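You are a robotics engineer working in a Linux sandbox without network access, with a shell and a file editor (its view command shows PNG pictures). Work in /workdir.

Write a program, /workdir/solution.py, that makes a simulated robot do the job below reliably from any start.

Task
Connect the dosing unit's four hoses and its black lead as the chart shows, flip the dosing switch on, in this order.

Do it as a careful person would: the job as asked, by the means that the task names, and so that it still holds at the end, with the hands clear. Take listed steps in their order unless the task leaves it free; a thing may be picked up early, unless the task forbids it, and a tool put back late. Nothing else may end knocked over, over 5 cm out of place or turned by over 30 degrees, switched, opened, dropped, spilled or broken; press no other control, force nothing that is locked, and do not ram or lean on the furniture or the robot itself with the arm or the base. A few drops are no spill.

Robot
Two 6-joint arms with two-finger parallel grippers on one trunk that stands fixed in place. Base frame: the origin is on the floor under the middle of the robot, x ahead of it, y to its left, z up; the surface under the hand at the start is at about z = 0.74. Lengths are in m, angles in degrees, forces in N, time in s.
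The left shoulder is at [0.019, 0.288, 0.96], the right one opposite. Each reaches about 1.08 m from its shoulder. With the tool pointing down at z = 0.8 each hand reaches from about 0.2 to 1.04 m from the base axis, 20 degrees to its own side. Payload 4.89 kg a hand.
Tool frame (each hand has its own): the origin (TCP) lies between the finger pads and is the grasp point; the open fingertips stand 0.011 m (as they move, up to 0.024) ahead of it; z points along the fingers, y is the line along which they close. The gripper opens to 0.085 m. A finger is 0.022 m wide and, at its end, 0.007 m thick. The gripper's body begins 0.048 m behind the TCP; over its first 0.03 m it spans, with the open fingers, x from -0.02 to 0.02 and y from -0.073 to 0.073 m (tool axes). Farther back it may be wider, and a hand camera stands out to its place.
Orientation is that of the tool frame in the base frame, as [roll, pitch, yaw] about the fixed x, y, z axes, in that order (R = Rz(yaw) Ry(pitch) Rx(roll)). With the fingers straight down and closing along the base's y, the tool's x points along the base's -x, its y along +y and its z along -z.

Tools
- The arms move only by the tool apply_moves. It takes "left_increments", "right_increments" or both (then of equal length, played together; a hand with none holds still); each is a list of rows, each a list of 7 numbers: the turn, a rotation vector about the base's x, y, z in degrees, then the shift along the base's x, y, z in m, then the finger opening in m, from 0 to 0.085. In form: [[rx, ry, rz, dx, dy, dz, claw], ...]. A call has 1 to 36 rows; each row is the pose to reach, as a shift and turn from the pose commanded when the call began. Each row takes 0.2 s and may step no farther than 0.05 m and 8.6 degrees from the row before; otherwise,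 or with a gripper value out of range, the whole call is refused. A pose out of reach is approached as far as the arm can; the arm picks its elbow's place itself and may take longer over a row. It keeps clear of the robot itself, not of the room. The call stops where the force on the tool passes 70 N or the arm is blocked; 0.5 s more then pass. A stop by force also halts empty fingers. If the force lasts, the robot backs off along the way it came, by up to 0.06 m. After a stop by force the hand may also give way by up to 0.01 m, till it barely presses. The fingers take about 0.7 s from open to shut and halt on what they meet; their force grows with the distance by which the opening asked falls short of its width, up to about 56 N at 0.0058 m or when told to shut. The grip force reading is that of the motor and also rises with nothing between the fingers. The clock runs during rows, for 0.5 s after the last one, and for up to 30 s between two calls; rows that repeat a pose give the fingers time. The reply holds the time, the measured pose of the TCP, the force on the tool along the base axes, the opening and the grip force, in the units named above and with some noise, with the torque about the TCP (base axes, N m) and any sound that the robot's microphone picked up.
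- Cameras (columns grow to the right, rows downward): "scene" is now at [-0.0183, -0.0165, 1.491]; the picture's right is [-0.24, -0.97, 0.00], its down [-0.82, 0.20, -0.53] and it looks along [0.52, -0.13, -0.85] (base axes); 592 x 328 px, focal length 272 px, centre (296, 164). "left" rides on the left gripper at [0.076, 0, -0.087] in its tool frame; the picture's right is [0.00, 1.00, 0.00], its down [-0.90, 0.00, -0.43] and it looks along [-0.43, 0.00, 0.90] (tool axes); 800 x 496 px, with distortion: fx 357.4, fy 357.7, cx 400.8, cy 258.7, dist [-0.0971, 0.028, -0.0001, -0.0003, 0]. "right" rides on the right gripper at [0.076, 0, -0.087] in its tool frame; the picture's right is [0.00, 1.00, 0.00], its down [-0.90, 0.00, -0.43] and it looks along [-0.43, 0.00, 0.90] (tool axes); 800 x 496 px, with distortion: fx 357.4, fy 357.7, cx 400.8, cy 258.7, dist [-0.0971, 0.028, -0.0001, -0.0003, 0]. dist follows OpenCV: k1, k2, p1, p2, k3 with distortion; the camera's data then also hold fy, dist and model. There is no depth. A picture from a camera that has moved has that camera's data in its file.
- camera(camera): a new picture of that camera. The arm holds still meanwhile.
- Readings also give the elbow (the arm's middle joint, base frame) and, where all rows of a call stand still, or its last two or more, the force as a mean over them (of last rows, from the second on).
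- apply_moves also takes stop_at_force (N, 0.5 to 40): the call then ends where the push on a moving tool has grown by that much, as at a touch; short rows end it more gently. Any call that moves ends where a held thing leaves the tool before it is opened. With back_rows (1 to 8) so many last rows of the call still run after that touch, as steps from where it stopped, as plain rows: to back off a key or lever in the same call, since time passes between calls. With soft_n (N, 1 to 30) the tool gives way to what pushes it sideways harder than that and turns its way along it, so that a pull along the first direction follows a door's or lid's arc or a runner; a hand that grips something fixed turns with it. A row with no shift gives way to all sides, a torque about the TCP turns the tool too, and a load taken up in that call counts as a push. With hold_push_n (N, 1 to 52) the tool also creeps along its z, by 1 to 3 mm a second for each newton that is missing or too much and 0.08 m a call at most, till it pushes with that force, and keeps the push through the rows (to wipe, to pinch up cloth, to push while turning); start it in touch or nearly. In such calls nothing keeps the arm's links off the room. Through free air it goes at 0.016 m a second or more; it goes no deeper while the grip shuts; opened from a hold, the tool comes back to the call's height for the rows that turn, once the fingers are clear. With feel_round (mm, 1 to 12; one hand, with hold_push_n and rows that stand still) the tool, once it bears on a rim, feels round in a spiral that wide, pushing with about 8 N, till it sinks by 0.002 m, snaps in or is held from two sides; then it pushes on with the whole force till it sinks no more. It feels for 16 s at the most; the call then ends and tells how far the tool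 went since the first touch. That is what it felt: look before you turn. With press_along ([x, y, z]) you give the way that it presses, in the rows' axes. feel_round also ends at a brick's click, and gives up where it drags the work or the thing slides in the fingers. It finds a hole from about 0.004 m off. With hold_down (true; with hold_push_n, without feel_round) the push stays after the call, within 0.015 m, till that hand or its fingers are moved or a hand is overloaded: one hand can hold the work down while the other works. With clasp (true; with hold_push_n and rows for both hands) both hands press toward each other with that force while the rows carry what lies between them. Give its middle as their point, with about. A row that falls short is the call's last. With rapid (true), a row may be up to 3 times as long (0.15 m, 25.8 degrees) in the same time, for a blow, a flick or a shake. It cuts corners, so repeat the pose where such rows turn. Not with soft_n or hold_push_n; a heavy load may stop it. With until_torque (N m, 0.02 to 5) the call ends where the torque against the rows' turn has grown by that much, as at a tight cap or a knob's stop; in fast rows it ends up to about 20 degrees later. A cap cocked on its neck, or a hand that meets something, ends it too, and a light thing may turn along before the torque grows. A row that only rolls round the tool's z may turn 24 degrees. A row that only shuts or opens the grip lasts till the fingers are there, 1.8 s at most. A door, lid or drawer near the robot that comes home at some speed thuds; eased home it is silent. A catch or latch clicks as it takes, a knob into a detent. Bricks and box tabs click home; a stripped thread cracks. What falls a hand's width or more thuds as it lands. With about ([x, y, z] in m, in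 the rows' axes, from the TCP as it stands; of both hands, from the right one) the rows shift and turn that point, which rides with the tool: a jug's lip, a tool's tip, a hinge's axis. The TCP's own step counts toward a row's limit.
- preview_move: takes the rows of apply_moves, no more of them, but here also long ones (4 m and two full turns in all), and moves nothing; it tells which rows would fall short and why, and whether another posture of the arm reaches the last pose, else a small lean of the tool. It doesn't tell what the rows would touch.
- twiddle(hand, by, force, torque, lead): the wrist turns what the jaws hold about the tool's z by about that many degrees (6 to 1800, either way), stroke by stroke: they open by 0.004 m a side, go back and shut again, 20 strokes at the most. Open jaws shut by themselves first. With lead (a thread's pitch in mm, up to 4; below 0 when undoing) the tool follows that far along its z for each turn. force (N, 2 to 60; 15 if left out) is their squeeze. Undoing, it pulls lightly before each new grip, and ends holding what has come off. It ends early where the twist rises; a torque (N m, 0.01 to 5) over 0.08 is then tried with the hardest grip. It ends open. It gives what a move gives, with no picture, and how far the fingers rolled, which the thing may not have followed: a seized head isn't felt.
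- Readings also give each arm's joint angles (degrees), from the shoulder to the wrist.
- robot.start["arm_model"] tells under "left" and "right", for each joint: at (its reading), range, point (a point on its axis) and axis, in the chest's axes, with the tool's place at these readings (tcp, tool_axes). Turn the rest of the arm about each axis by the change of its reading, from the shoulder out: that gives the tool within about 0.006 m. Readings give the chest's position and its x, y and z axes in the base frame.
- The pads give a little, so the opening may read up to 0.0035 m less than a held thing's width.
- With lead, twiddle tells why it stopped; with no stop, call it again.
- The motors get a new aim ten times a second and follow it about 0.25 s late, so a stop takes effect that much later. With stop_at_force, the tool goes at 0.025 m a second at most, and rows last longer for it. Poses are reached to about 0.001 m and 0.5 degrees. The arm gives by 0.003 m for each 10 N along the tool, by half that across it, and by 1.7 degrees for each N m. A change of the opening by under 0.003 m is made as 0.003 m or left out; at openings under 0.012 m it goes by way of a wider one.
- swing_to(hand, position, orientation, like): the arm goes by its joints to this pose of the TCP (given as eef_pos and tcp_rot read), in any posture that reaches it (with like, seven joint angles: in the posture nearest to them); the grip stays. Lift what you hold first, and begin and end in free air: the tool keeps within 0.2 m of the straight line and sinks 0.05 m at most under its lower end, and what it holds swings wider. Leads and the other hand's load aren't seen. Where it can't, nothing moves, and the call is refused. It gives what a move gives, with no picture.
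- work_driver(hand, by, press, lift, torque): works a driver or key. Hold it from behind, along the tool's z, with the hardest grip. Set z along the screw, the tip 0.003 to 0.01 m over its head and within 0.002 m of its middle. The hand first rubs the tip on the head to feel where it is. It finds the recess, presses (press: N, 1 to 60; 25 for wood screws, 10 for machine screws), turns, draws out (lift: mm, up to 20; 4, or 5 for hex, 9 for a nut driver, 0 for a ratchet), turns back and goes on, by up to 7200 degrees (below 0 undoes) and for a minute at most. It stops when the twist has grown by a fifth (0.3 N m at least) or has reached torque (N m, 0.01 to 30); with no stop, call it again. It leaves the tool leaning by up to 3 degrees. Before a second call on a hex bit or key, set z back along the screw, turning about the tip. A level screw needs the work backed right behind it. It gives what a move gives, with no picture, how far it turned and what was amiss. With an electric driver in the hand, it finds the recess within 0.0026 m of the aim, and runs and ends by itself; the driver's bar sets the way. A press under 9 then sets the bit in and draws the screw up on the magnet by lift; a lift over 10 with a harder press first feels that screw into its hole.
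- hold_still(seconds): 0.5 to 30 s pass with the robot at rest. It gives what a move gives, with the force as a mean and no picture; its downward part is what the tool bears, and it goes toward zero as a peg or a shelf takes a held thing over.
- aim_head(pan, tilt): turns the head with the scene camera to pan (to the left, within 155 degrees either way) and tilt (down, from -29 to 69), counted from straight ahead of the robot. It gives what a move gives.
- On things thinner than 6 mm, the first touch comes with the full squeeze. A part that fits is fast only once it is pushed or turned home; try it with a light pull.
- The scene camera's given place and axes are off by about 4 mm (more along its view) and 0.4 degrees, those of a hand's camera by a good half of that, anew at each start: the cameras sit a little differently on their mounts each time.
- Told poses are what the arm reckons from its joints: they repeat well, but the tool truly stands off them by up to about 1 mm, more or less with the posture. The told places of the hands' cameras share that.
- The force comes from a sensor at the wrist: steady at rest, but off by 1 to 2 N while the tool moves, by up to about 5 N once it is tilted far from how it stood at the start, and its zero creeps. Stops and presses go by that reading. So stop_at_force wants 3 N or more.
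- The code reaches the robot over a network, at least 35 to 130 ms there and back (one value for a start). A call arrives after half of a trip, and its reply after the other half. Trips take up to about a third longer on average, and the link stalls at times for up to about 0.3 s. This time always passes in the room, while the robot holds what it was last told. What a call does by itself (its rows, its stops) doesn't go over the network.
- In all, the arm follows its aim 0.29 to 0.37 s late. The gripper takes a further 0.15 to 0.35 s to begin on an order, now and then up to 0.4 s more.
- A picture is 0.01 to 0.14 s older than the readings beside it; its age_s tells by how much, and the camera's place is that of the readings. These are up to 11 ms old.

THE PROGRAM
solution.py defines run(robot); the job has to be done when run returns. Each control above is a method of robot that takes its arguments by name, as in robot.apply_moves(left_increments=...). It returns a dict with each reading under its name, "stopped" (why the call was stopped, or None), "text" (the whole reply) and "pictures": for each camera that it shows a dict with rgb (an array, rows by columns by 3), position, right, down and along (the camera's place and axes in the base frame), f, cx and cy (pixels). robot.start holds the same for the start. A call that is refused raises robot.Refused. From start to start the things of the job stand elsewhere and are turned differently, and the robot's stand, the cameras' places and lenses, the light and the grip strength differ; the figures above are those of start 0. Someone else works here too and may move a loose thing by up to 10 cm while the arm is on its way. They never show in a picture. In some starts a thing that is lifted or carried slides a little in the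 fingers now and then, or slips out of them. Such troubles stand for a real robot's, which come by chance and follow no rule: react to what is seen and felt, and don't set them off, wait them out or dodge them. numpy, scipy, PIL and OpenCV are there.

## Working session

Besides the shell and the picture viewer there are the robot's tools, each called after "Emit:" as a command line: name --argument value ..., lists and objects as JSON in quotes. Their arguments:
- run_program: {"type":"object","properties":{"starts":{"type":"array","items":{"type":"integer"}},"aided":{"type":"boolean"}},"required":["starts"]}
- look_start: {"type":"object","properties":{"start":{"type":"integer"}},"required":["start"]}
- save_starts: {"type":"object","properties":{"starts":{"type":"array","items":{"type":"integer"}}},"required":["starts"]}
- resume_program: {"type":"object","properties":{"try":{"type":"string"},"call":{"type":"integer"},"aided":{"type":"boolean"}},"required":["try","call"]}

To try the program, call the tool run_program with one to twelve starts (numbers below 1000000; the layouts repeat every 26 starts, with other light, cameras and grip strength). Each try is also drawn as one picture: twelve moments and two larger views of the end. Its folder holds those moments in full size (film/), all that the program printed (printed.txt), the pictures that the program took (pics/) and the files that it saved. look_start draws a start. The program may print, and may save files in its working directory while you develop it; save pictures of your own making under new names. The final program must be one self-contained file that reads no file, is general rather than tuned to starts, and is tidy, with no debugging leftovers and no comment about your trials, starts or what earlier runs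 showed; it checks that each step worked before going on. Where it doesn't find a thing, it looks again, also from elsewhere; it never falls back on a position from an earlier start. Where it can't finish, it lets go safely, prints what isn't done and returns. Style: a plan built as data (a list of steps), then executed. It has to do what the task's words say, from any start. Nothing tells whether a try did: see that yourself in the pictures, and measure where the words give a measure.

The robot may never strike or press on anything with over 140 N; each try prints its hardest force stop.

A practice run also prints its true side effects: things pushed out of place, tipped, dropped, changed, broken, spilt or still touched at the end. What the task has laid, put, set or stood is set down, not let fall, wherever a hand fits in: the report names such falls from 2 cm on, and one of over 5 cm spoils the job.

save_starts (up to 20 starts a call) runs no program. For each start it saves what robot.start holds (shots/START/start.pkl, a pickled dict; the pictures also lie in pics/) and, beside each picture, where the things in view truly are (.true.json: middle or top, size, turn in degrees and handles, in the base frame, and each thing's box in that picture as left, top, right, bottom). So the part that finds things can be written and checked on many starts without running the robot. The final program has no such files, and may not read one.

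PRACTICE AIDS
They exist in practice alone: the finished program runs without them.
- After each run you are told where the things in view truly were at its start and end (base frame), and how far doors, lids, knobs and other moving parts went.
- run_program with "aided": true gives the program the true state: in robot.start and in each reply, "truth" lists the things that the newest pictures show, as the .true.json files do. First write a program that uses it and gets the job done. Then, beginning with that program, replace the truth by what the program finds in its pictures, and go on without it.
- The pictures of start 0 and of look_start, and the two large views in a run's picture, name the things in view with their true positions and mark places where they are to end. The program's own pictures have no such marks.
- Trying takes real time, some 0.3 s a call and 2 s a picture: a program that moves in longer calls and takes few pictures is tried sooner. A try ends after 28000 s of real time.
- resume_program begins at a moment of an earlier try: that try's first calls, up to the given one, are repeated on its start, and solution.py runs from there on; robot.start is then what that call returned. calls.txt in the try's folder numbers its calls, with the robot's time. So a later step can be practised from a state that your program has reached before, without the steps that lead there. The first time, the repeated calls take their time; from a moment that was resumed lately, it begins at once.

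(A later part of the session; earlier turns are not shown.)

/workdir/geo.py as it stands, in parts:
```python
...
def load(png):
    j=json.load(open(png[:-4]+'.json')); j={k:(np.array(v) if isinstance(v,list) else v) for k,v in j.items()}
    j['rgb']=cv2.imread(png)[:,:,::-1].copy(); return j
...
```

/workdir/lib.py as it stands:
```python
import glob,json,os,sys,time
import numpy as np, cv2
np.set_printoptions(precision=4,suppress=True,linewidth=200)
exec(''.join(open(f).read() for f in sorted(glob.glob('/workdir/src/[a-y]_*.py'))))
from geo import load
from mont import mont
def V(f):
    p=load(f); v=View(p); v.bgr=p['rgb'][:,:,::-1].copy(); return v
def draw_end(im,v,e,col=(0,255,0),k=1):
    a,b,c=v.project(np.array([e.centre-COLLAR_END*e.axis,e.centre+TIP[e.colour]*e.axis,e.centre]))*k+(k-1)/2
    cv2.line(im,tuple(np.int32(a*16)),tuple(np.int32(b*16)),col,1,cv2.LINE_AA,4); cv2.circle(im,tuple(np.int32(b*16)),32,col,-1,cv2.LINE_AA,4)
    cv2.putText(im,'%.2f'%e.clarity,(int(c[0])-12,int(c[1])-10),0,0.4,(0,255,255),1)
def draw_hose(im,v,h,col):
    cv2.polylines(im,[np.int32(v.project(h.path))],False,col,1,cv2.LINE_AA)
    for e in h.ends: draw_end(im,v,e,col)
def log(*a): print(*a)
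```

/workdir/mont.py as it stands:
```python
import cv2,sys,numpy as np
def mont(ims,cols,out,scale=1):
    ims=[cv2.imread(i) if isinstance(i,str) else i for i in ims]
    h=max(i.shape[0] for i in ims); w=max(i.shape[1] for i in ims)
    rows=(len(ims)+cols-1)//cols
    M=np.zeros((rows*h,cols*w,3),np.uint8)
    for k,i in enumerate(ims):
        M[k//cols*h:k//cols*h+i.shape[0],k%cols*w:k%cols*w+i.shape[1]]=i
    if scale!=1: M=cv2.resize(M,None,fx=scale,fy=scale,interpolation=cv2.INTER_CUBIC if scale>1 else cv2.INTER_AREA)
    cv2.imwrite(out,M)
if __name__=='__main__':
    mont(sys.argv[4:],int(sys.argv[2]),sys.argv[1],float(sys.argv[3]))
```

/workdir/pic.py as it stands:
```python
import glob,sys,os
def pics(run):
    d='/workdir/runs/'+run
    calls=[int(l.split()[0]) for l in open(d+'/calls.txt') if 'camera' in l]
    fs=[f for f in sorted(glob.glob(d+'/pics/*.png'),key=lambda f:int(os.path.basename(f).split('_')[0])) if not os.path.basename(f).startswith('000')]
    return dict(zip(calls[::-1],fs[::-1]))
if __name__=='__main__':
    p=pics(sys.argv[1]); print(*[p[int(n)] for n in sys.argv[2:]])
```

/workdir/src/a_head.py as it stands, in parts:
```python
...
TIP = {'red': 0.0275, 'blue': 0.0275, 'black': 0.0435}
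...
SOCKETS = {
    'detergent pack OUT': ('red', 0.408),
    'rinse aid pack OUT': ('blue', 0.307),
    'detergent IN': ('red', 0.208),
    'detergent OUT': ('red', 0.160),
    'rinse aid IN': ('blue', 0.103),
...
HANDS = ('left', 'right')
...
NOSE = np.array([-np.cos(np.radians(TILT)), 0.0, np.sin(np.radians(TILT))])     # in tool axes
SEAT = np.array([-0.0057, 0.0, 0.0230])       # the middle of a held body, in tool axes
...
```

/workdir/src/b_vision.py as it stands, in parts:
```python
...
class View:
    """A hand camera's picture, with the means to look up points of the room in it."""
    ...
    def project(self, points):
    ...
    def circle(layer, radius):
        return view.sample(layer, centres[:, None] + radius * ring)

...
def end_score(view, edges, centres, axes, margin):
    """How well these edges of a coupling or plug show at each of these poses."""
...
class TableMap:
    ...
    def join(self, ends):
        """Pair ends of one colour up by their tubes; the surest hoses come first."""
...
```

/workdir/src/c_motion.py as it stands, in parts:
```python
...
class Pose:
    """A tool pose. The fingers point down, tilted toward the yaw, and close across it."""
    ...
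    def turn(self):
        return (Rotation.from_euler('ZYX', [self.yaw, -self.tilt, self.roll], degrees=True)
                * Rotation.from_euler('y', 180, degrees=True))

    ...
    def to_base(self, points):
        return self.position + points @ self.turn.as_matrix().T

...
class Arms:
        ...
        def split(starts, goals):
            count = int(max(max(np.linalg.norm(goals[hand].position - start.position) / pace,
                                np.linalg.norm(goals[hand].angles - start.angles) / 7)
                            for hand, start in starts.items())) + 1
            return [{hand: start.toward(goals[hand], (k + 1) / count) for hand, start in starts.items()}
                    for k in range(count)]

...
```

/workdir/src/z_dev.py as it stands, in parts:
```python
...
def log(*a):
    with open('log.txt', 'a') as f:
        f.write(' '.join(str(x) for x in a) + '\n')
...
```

View /workdir/v/a.png

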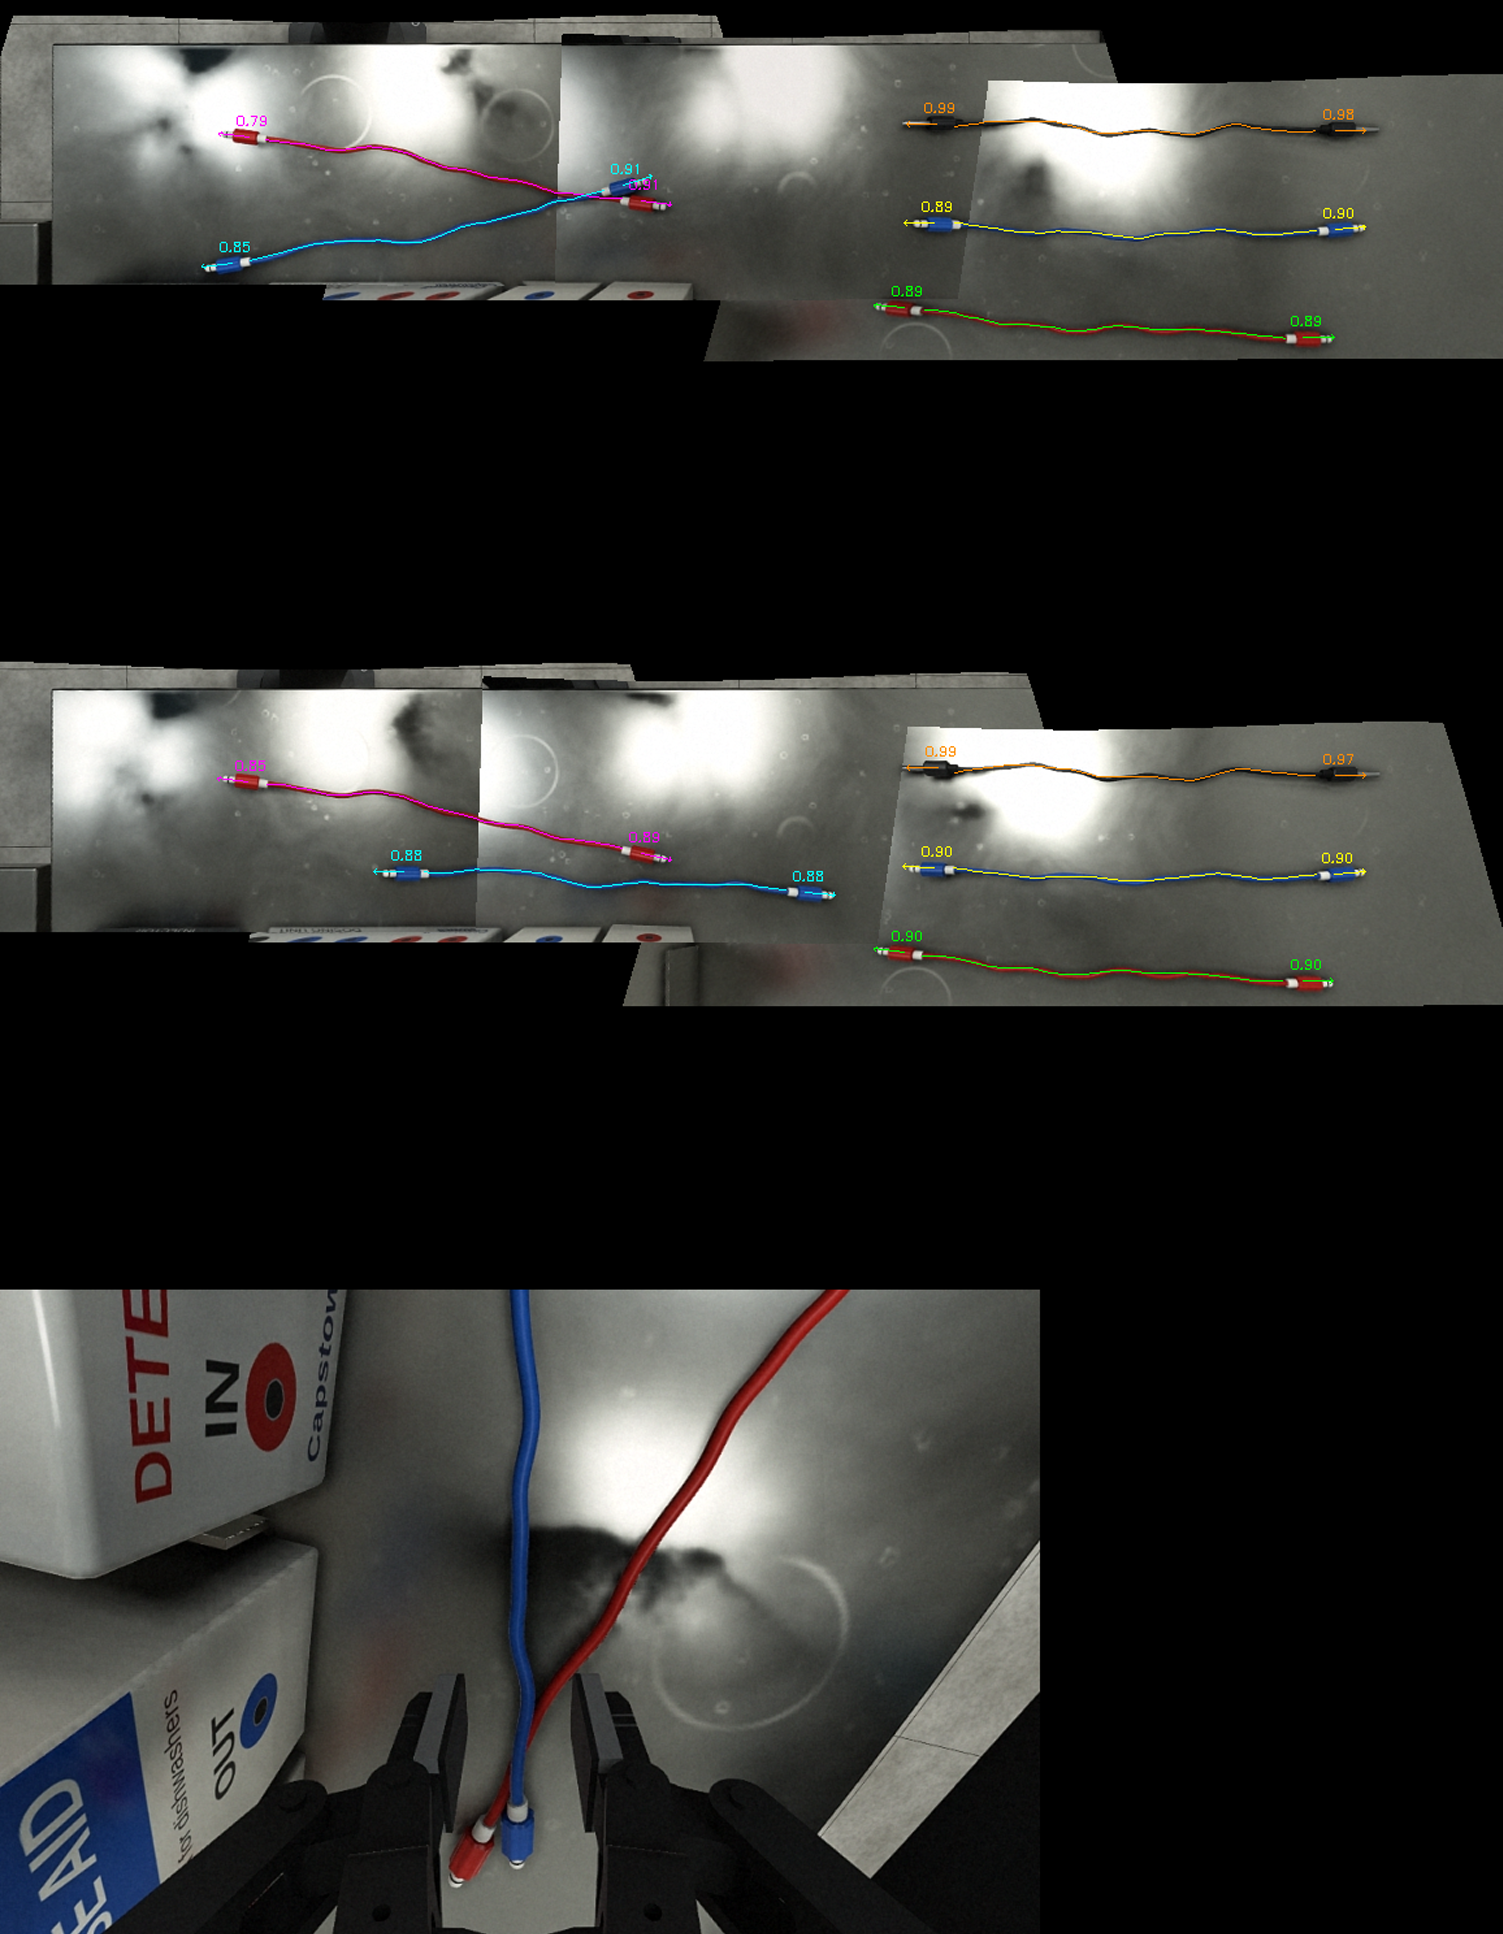

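```bash
cd /workdir && cat > held.py <<'EOF'
import glob,re,sys,cv2,numpy as np
from pic import pics
def held(runs):
    out=[]
    for d in runs:
        run=d.split('/')[-1]; P=pics(run); L=open(d+'/log.txt').read().split('\n'); last={}
        for i,l in enumerate(L):
            if l.startswith('#') and ' t' in l:
                for m in re.finditer(r' ([lr]) \[([^\]]*)\] \[([^\]]*)\]',l): last[m[1]]=(eval(m[2]),eval(m[3]))
            if l.startswith('socket'):
                n=int(L[i-1].split()[0][1:]); hand=l.split()[1]; name=l[len('socket '+hand)+1:l.index('[')].strip()
                pushes=[]
                for k in L[i+1:]:
                    if k.startswith(('CONNECTED','TROUBLE')): break
                    if k.startswith('push '+hand): pushes.append(k)
                out.append(dict(run=run,n=n,f=P[n],hand=hand,name=name,pose=last[hand[0]],pushes=pushes))
    return out
if __name__=='__main__':
    from mont import mont
    H=held(sorted(glob.glob('runs/'+sys.argv[1]+'*')))
    ims=[]
    for h in H:
        im=cv2.imread(h['f'])[255:415,350:460].copy()
        im=np.uint8(255*(im/255.)**0.7)
        cv2.putText(im,h['run'].split('start')[1]+h['hand'][0]+' %d'%len(h['pushes']),(2,12),0,0.42,(0,255,255),1); ims.append(im)
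    mont(ims,16,'v/a.png',1.0); print(len(ims))
EOF
python3 held.py 026
```

```text
112
```

View /workdir/v/a.png

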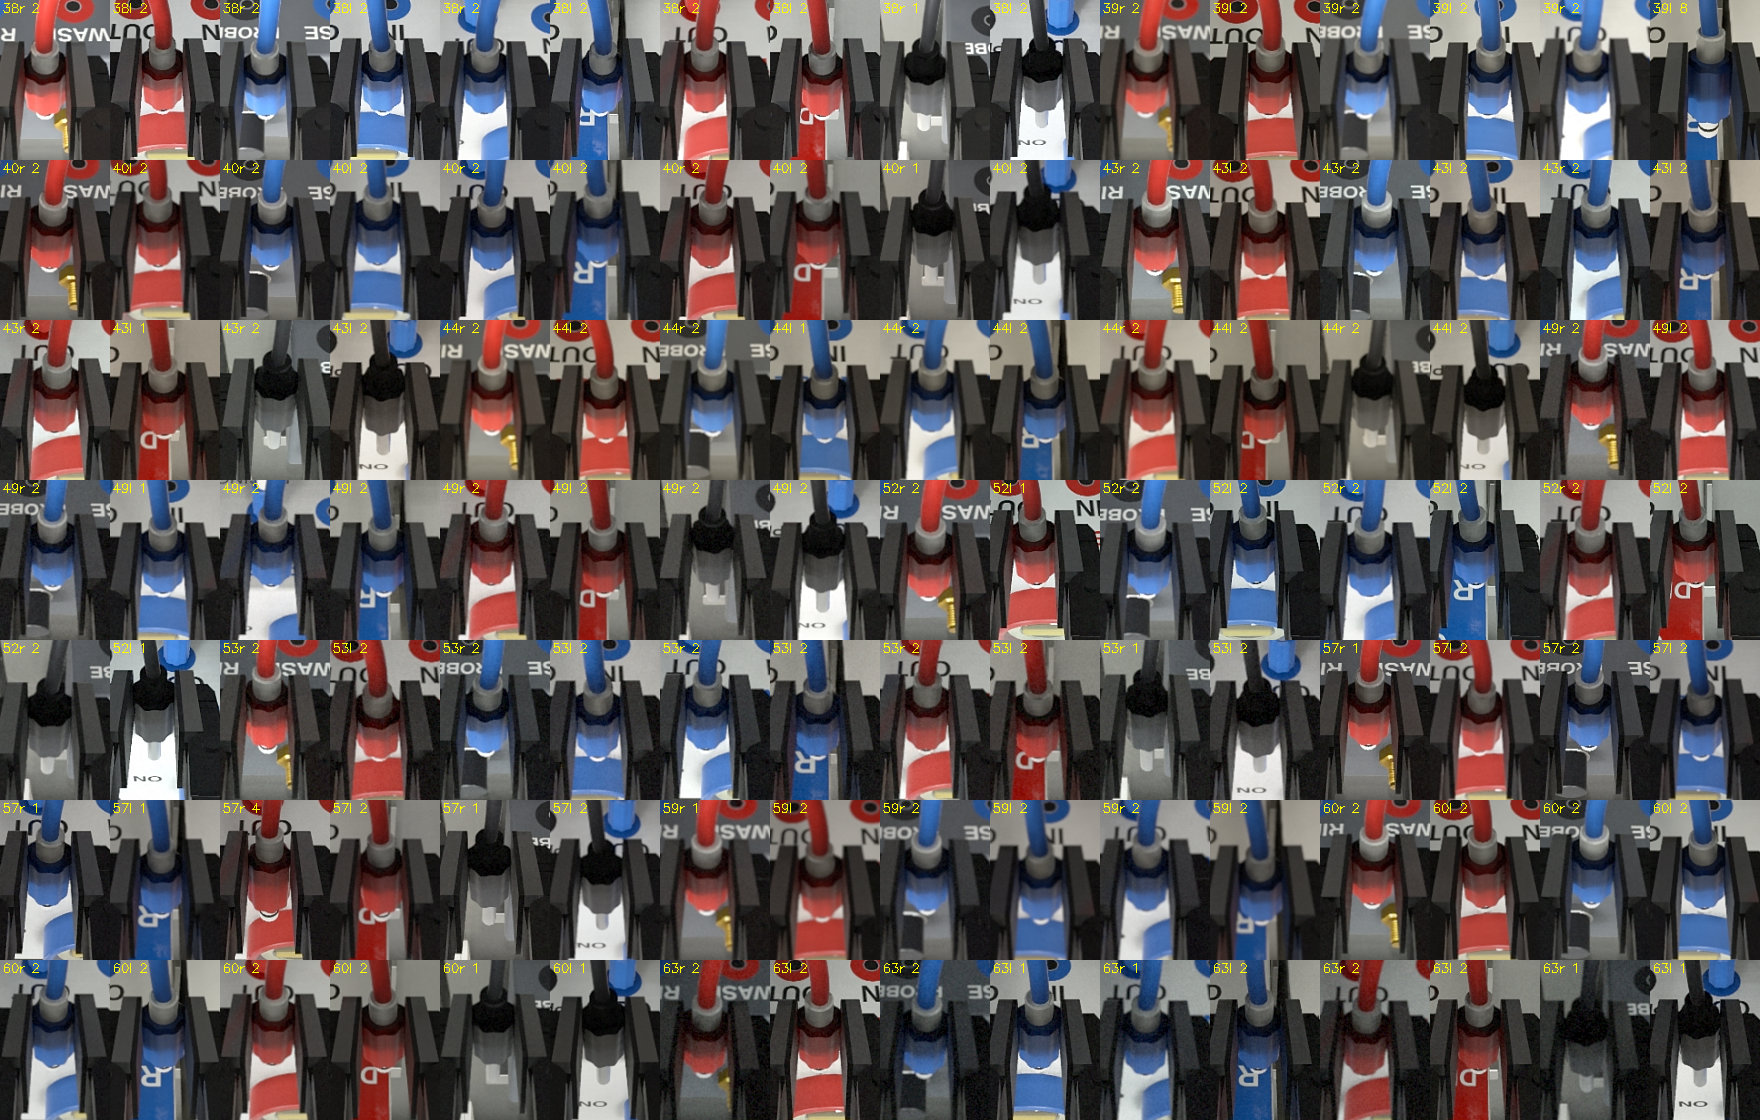

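```bash
cd /workdir && cat geo.py | head -20; cat > t13.py <<'EOF'
from lib import *
import re,pickle
from held import held
def shifts(run):
    l=[l for l in open('runs/'+run+'/log.txt') if l.startswith('row')][0]
    return {h:np.array(eval(re.search(h+r"': array\((\[[^\]]*\])",l)[1])) for h in HANDS}
def sample(h):
    p=load(h['f']); turn=Rotation.from_euler('xyz',h['pose'][1],degrees=True)
    A=np.array([p[k] for k in('right','down','along')],float)
    T=np.array([[0,1,0],[-0.9026,0,-0.4305],[-0.4305,0,0.9026]])
    R=A.T@T   # tool axes from camera axes
    yaw,pitch,roll=(Rotation.from_matrix(R)*Rotation.from_euler('y',180,degrees=True)).as_euler('ZYX',degrees=True)
    yaw,pitch,roll=(turn*Rotation.from_euler('y',180,degrees=True)).as_euler('ZYX',degrees=True)
    pose=Pose(np.array(h['pose'][0]),yaw,-pitch,roll)
    v=View(p,pose.turn.apply(shifts(h['run'])[h['hand']])); v.bgr=p['rgb'][:,:,::-1].copy()
    return v,pose,SOCKETS[h['name']][0]
if __name__=='__main__':
    H=held(sorted(glob.glob('runs/026*')))
    ims=[]
    for k in [0,1,2,8,9,15,25,28,29,82,110,111]:
        v,pose,c=sample(H[k]); K=4
        im=cv2.resize(np.uint8(255*(v.bgr/255.)**0.7),None,fx=K,fy=K,interpolation=cv2.INTER_CUBIC)
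        ctr=pose.to_base(SEAT); ax=pose.turn.apply(NOSE); side=pose.turn.apply(Y); up=np.cross(ax,side); up*=np.sign(up[2])
        a=np.radians(np.arange(-180,181,12))[:,None]
        for s,r in [(-0.0235,0.00525),(-0.0135,0.00525),(-0.0135,0.0083),(0.0135,0.0083),(TIP[c],0.003)]:
            for q in v.project(ctr+s*ax+r*(np.cos(a)*up+np.sin(a)*side))*K+(K-1)/2: cv2.circle(im,tuple(np.int32(q)),1,(0,255,0),-1)
        im=im[265*K:400*K,365*K:440*K].copy(); cv2.putText(im,H[k]['run'][9:]+H[k]['hand'],(2,14),0,0.5,(0,255,255),1); ims.append(im)
    mont(ims,6,'v/a.png')
EOF
python3 t13.py
```

```text
import numpy as np, cv2, json, pickle
def load(png):
    j=json.load(open(png[:-4]+'.json')); j={k:(np.array(v) if isinstance(v,list) else v) for k,v in j.items()}
    j['rgb']=cv2.imread(png)[:,:,::-1].copy(); return j
def K(p): return np.array([[p['f'],0,p['cx']],[0,p.get('fy',p['f']),p['cy']],[0,0,1]])
def ray(p,uv):
    n=cv2.undistortPointsIter(np.array(uv,float).reshape(-1,1,2),K(p),np.array(p.get('dist',np.zeros(5)),float),None,None,(3,30,1e-9)).reshape(-1,2)
    d=n[:,:1]*p['right']+n[:,1:]*p['down']+p['along']; return d/np.linalg.norm(d,axis=1,keepdims=True)
def hit(p,uv,ax,val):
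    d=ray(p,uv); t=(val-p['position'][ax])/d[:,ax]; return p['position']+d*t[:,None]
def proj(p,X):
    X=np.array(X,float).reshape(-1,3)-p['position']; c=np.stack([X@p['right'],X@p['down'],X@p['along']],1)
    return cv2.projectPoints(c,np.zeros(3),np.zeros(3),K(p),np.array(p.get('dist',np.zeros(5)),float))[0].reshape(-1,2)
def tri(obs):
    A=np.zeros((3,3));b=np.zeros(3)
    for p,uv in obs:
        d=ray(p,uv)[0];M=np.eye(3)-np.outer(d,d);A+=M;b+=M@p['position']
    X=np.linalg.solve(A,b); return X,[np.round(proj(p,X)[0]-uv,1) for p,uv in obs]
def rect(p,o,u,v,w,h,res):
    a,b=np.meshgrid(np.arange(w)*res,np.arange(h)*res)
```

View /workdir/v/a.png

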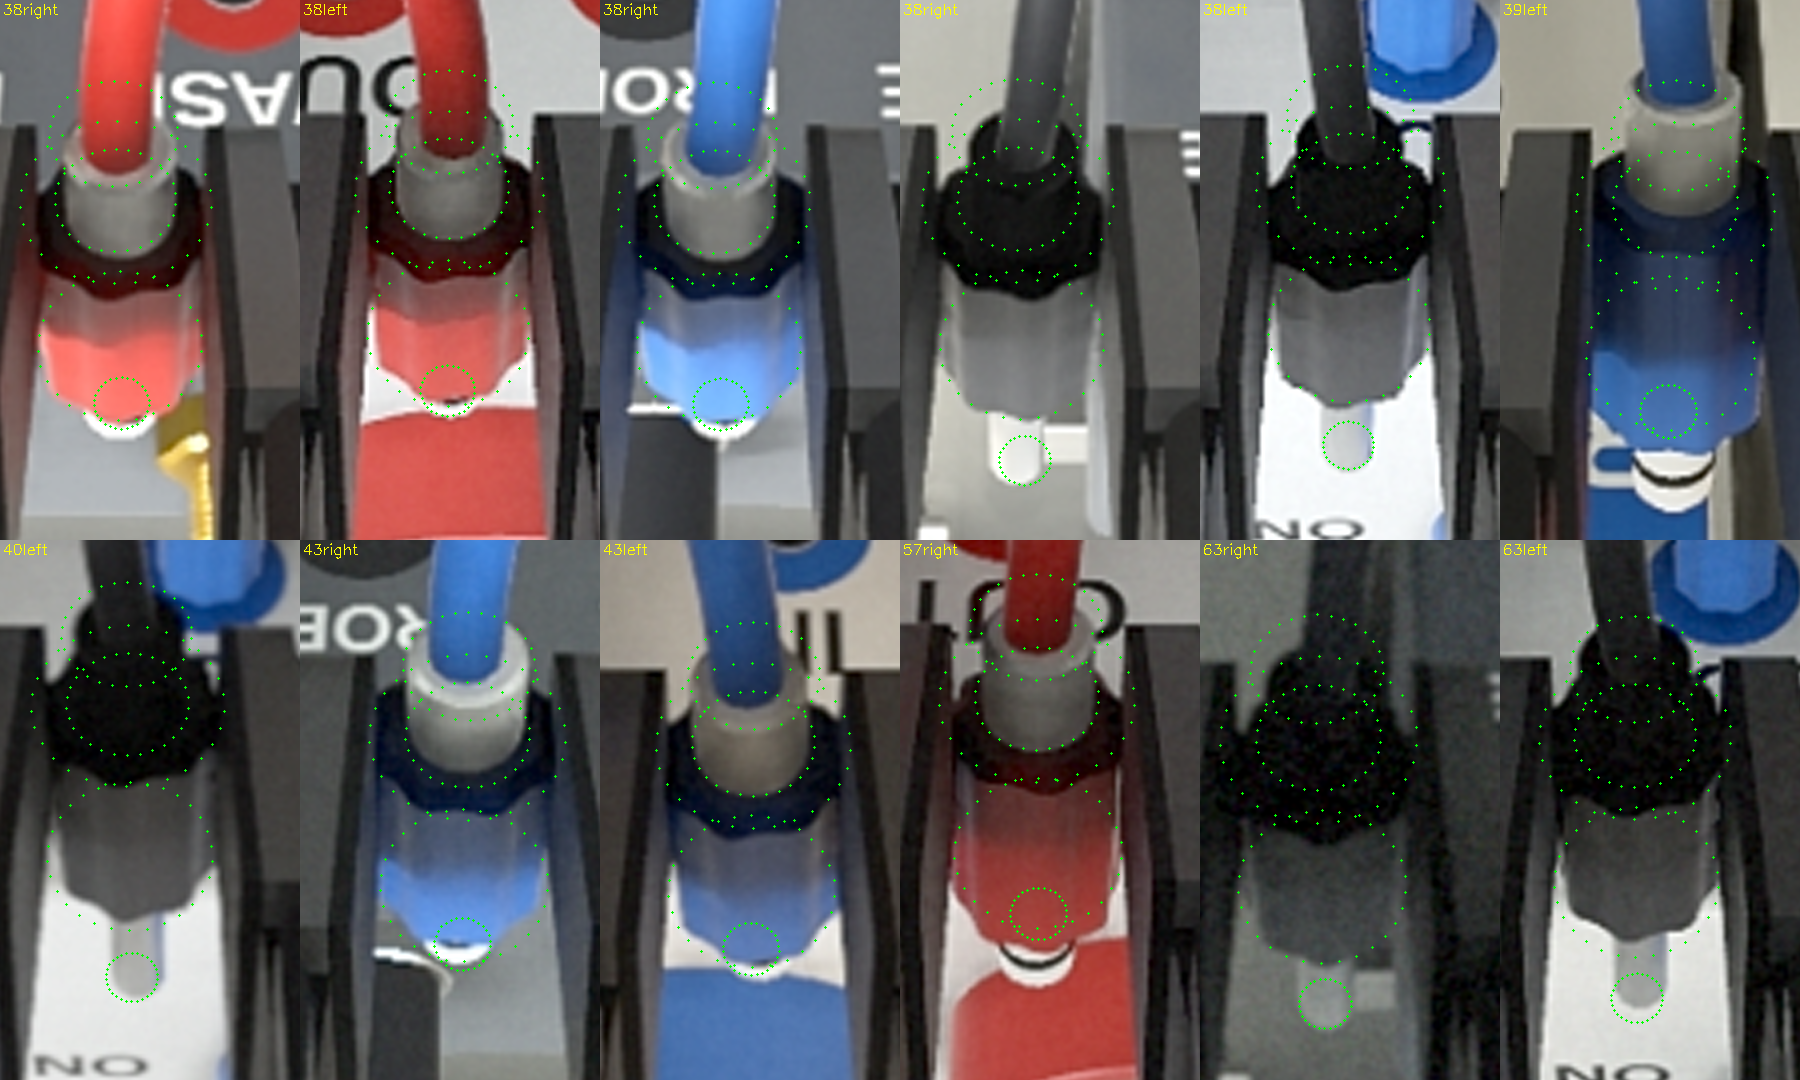

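```bash
cd /workdir && cat > t14.py <<'EOF'
from t13 import *
def rims(colour):
    rows=[('black',1,-0.012,0.0083,(-40,-20,0,20,40))]
    if colour=='black':
        rows+=[('white',-1,0.0135,0.0078,(-45,-30,30,45)),('black',-1,-0.021,0.0047,(-135,-120,120,135))]
    else:
        rows+=[(colour,1,-0.021,0.0035,(-30,0,30)),('white',1,-0.012,0.0047,(-50,-25,0,25,50)),(colour,1,0.0135,0.0078,(-10,0,10))]
    return [(layer,1,0,np.array([(s,r,r,a,0,way) for a in angles]).T) for layer,way,s,r,angles in rows]
def fit(v,pose,c):
    pitch,along=(g.ravel() for g in np.meshgrid(np.arange(-20,30.1,1),np.arange(-0.008,0.0081,0.0005)))
    axes=pose.turn.apply(Rotation.from_euler('y',-pitch[:,None],degrees=True).apply(NOSE))
    ctr=pose.to_base(SEAT)+along[:,None]*axes
    s=end_score(v,rims(c),ctr,axes,0.0008)
    best=s>s.max()-0.03
    return pitch[best].mean(),along[best].mean()*1000,s.max(),axes[best].mean(0)[2]
if __name__=='__main__':
    H=held(sorted(glob.glob('runs/026*'))); last=None
    for h in H:
        v,pose,c=sample(h); r=fit(v,pose,c)
        if h['run']!=last: print('\n',h['run'],end=' '); last=h['run']
        print('%s%s %+.0f/%+.0f/%.1f |'%(h['hand'][0],c[0] if c!='black' else 'K',np.degrees(r[3]),r[1],r[2]),end=' ')
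EOF
python3 t14.py
```

```text
 026_start38 rr +2/+1/0.9 | lr +1/-0/0.9 | rb +2/+1/0.8 | lb +0/+1/0.8 | rb +1/-0/0.8 | lb +0/+3/0.7 | rr +1/-1/0.8 | lr +4/+4/0.8 | rK +2/+3/0.6 | lK -0/+2/0.9 | 
 026_start39 rr +1/+1/0.8 | lr +0/-3/0.8 | rb +2/+1/0.8 | lb +1/-2/0.8 | rb +1/+1/0.8 | lb +18/+0/0.7 | 
 026_start40 rr +1/-0/0.8 | lr +2/-1/0.8 | rb +1/-3/0.8 | lb +1/-2/0.8 | rb +2/+0/0.8 | lb +1/-4/0.8 | rr +2/-1/0.8 | lr +2/-2/0.9 | rK -1/-1/0.6 | lK +0/-2/0.9 | 
 026_start43 rr +1/-3/0.9 | lr +2/-1/0.8 | rb +2/-3/0.8 | lb +1/-1/0.7 | rb +1/-2/0.8 | lb +2/-1/0.7 | rr +1/-2/0.8 | lr +2/-0/0.9 | rK +7/+1/0.7 | lK +3/-0/0.9 | 
 026_start44 rr +1/-1/0.9 | lr +1/+2/0.8 | rb +2/-1/0.8 | lb +1/+1/0.8 | rb +1/-0/0.8 | lb +2/+2/0.8 | rr +1/-1/0.9 | lr +2/+2/0.8 | rK +1/-0/0.6 | lK -1/+3/0.9 | 
 026_start49 rr +2/-3/0.9 | lr +1/-2/0.9 | rb +2/-1/0.9 | lb +2/-2/0.8 | rb +2/-1/0.8 | lb +2/-2/0.8 | rr +2/-2/0.8 | lr +2/-1/0.7 | rK -1/-2/0.6 | lK +3/-3/0.9 | 
 026_start52 rr +2/-1/0.9 | lr +3/+1/0.8 | rb +1/-3/0.9 | lb +2/+1/0.8 | rb +1/-2/0.8 | lb +3/+1/0.8 | rr +1/-2/0.9 | lr +2/+1/0.8 | rK -1/-1/0.4 | lK -0/+0/0.9 | 
 026_start53 rr +3/-3/0.9 | lr -0/+1/0.8 | rb +2/+2/0.8 | lb +1/-1/0.8 | rb +2/-0/0.8 | lb +0/-1/0.8 | rr +2/-0/0.8 | lr +2/+0/0.8 | rK +3/+0/0.8 | lK -1/+0/0.9 | 
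 026_start57 rr -0/-1/0.9 | lr -1/+0/0.7 | rb +0/-0/0.9 | lb +3/+2/0.8 | rb +0/-0/0.8 | lb +2/+2/0.8 | rr +10/+3/0.8 | lr +7/+0/0.8 | rK +9/+5/0.6 | lK -2/+3/0.9 | 
 026_start59 rr +1/-2/0.9 | lr -0/-2/0.8 | rb +1/-2/0.9 | lb +2/-0/0.8 | rb +1/-2/0.8 | lb +2/+2/0.7 | 
 026_start60 rr +1/-2/0.9 | lr +2/-2/0.8 | rb +1/-2/0.8 | lb +1/-2/0.8 | rb +4/+0/0.8 | lb +2/-2/0.8 | rr +2/-2/0.8 | lr +2/-1/0.8 | rK +14/+4/0.6 | lK -1/-2/0.9 | 
 026_start63 rr +2/-1/0.8 | lr +1/-3/0.9 | rb +2/-1/0.8 | lb +1/-4/0.9 | rb +1/-1/0.8 | lb +1/-3/0.8 | rr +1/+0/0.8 | lr +2/-3/0.9 | rK +6/+4/0.6 | lK -1/-3/1.0 | 
```

```bash
cd /workdir && cat > t15.py <<'EOF'
from t13 import *
def rims(colour,var):
    rows=[('black',1,-0.012,0.0083,(-40,-20,0,20,40))]
    rows+=[('black',-1,-0.021,0.0047,(-135,-120,120,135))]
    if var==0: rows+=[('white',-1,0.0135,0.0078,(-45,-30,30,45))]
    if var==1: rows+=[('white',-1,0.0135,0.0078,(-45,-30,-8,0,8,30,45))]
    if var==2: rows+=[('white',-1,0.0135,0.0078,(-45,-30,30,45)),('white',-1,0.0135,0.0078,(-8,0,8))]
    if var==3: rows+=[('white',-1,0.0135,0.0078,(-60,-45,-30,-8,0,8,30,45,60))]
    if var==4: rows=rows[:1]+[('white',-1,0.0135,0.0078,(-60,-45,-30,-8,0,8,30,45,60))]
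    return [(layer,1,0,np.array([(s,r,r,a,0,way) for a in angles]).T) for layer,way,s,r,angles in rows]
def fit(v,pose,c,var):
    pitch,along=(g.ravel() for g in np.meshgrid(np.arange(-20,30.1,1),np.arange(-0.008,0.0081,0.0005)))
    axes=pose.turn.apply(Rotation.from_euler('y',-pitch[:,None],degrees=True).apply(NOSE))
    ctr=pose.to_base(SEAT)+along[:,None]*axes
    s=end_score(v,rims(c,var),ctr,axes,0.0008)
    best=s>s.max()-0.03
    return pitch[best].mean(),along[best].mean()*1000,s.max(),axes[best].mean(0)[2]
H=[h for h in held(sorted(glob.glob('runs/026*'))) if 'PROBE' in h['name']]
S=[sample(h) for h in H]
print([h['run'][9:]+h['hand'][0] for h in H])
for var in range(5):
    print(var,' '.join('%+.0f/%+.0f/%.1f'%(np.degrees(r[3]),r[1],r[2]) for r in (fit(*s,var) for s in S)))
EOF
python3 t15.py
```

```text
['38r', '38l', '40r', '40l', '43r', '43l', '44r', '44l', '49r', '49l', '52r', '52l', '53r', '53l', '57r', '57l', '60r', '60l', '63r', '63l']
0 +2/+3/0.6 -0/+2/0.9 -1/-1/0.6 +0/-2/0.9 +7/+1/0.7 +3/-0/0.9 +1/-0/0.6 -1/+3/0.9 -1/-2/0.6 +3/-3/0.9 -1/-1/0.4 -0/+0/0.9 +3/+0/0.8 -1/+0/0.9 +9/+5/0.6 -2/+3/0.9 +14/+4/0.6 -1/-2/0.9 +6/+4/0.6 -1/-3/1.0
1 +1/+2/0.7 -0/+2/0.9 -1/-1/0.7 +0/-2/0.9 +0/-2/0.7 +3/-0/0.9 +0/-1/0.7 -1/+3/0.9 -1/-2/0.7 +3/-3/0.9 -1/-1/0.4 -1/+0/0.9 +3/+0/0.9 -1/+0/0.9 -1/+1/0.7 -1/+3/0.9 -1/-1/0.7 -1/-2/0.9 -0/+1/0.7 -1/-3/1.0
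2 +1/+2/0.6 -0/+2/0.9 -1/-1/0.6 +0/-2/0.9 +1/-2/0.6 +3/-0/0.9 +0/-1/0.6 -1/+3/0.9 -1/-2/0.6 +3/-3/0.9 -1/-1/0.5 -0/+0/0.9 +3/+0/0.8 -1/+0/0.9 -1/+1/0.6 -1/+3/0.9 -1/-2/0.6 -1/-2/0.9 -1/+1/0.5 -1/-3/0.9
3 -0/+2/0.7 -0/+2/0.9 -1/-1/0.7 +1/-2/0.9 +0/-2/0.7 +3/-0/0.9 +0/-1/0.7 -1/+3/0.8 -1/-2/0.7 +3/-3/0.9 -0/-1/0.4 -0/+0/0.9 +3/+0/0.8 -1/+0/0.9 -1/+2/0.7 -1/+3/0.9 -1/-1/0.7 -1/-2/0.9 -0/+1/0.6 -1/-3/0.9
4 +1/+1/0.6 -0/+2/0.9 -1/-1/0.7 +1/-2/0.9 +1/-2/0.7 +3/-0/0.9 +0/-1/0.6 -1/+2/0.8 -1/-2/0.6 +2/-2/0.9 -0/-1/0.8 -0/+0/0.9 +3/+0/0.8 -1/+0/0.9 -1/+2/0.7 -1/+3/0.9 -1/-1/0.7 -1/-2/0.9 -0/+1/0.6 -1/-3/0.9
```

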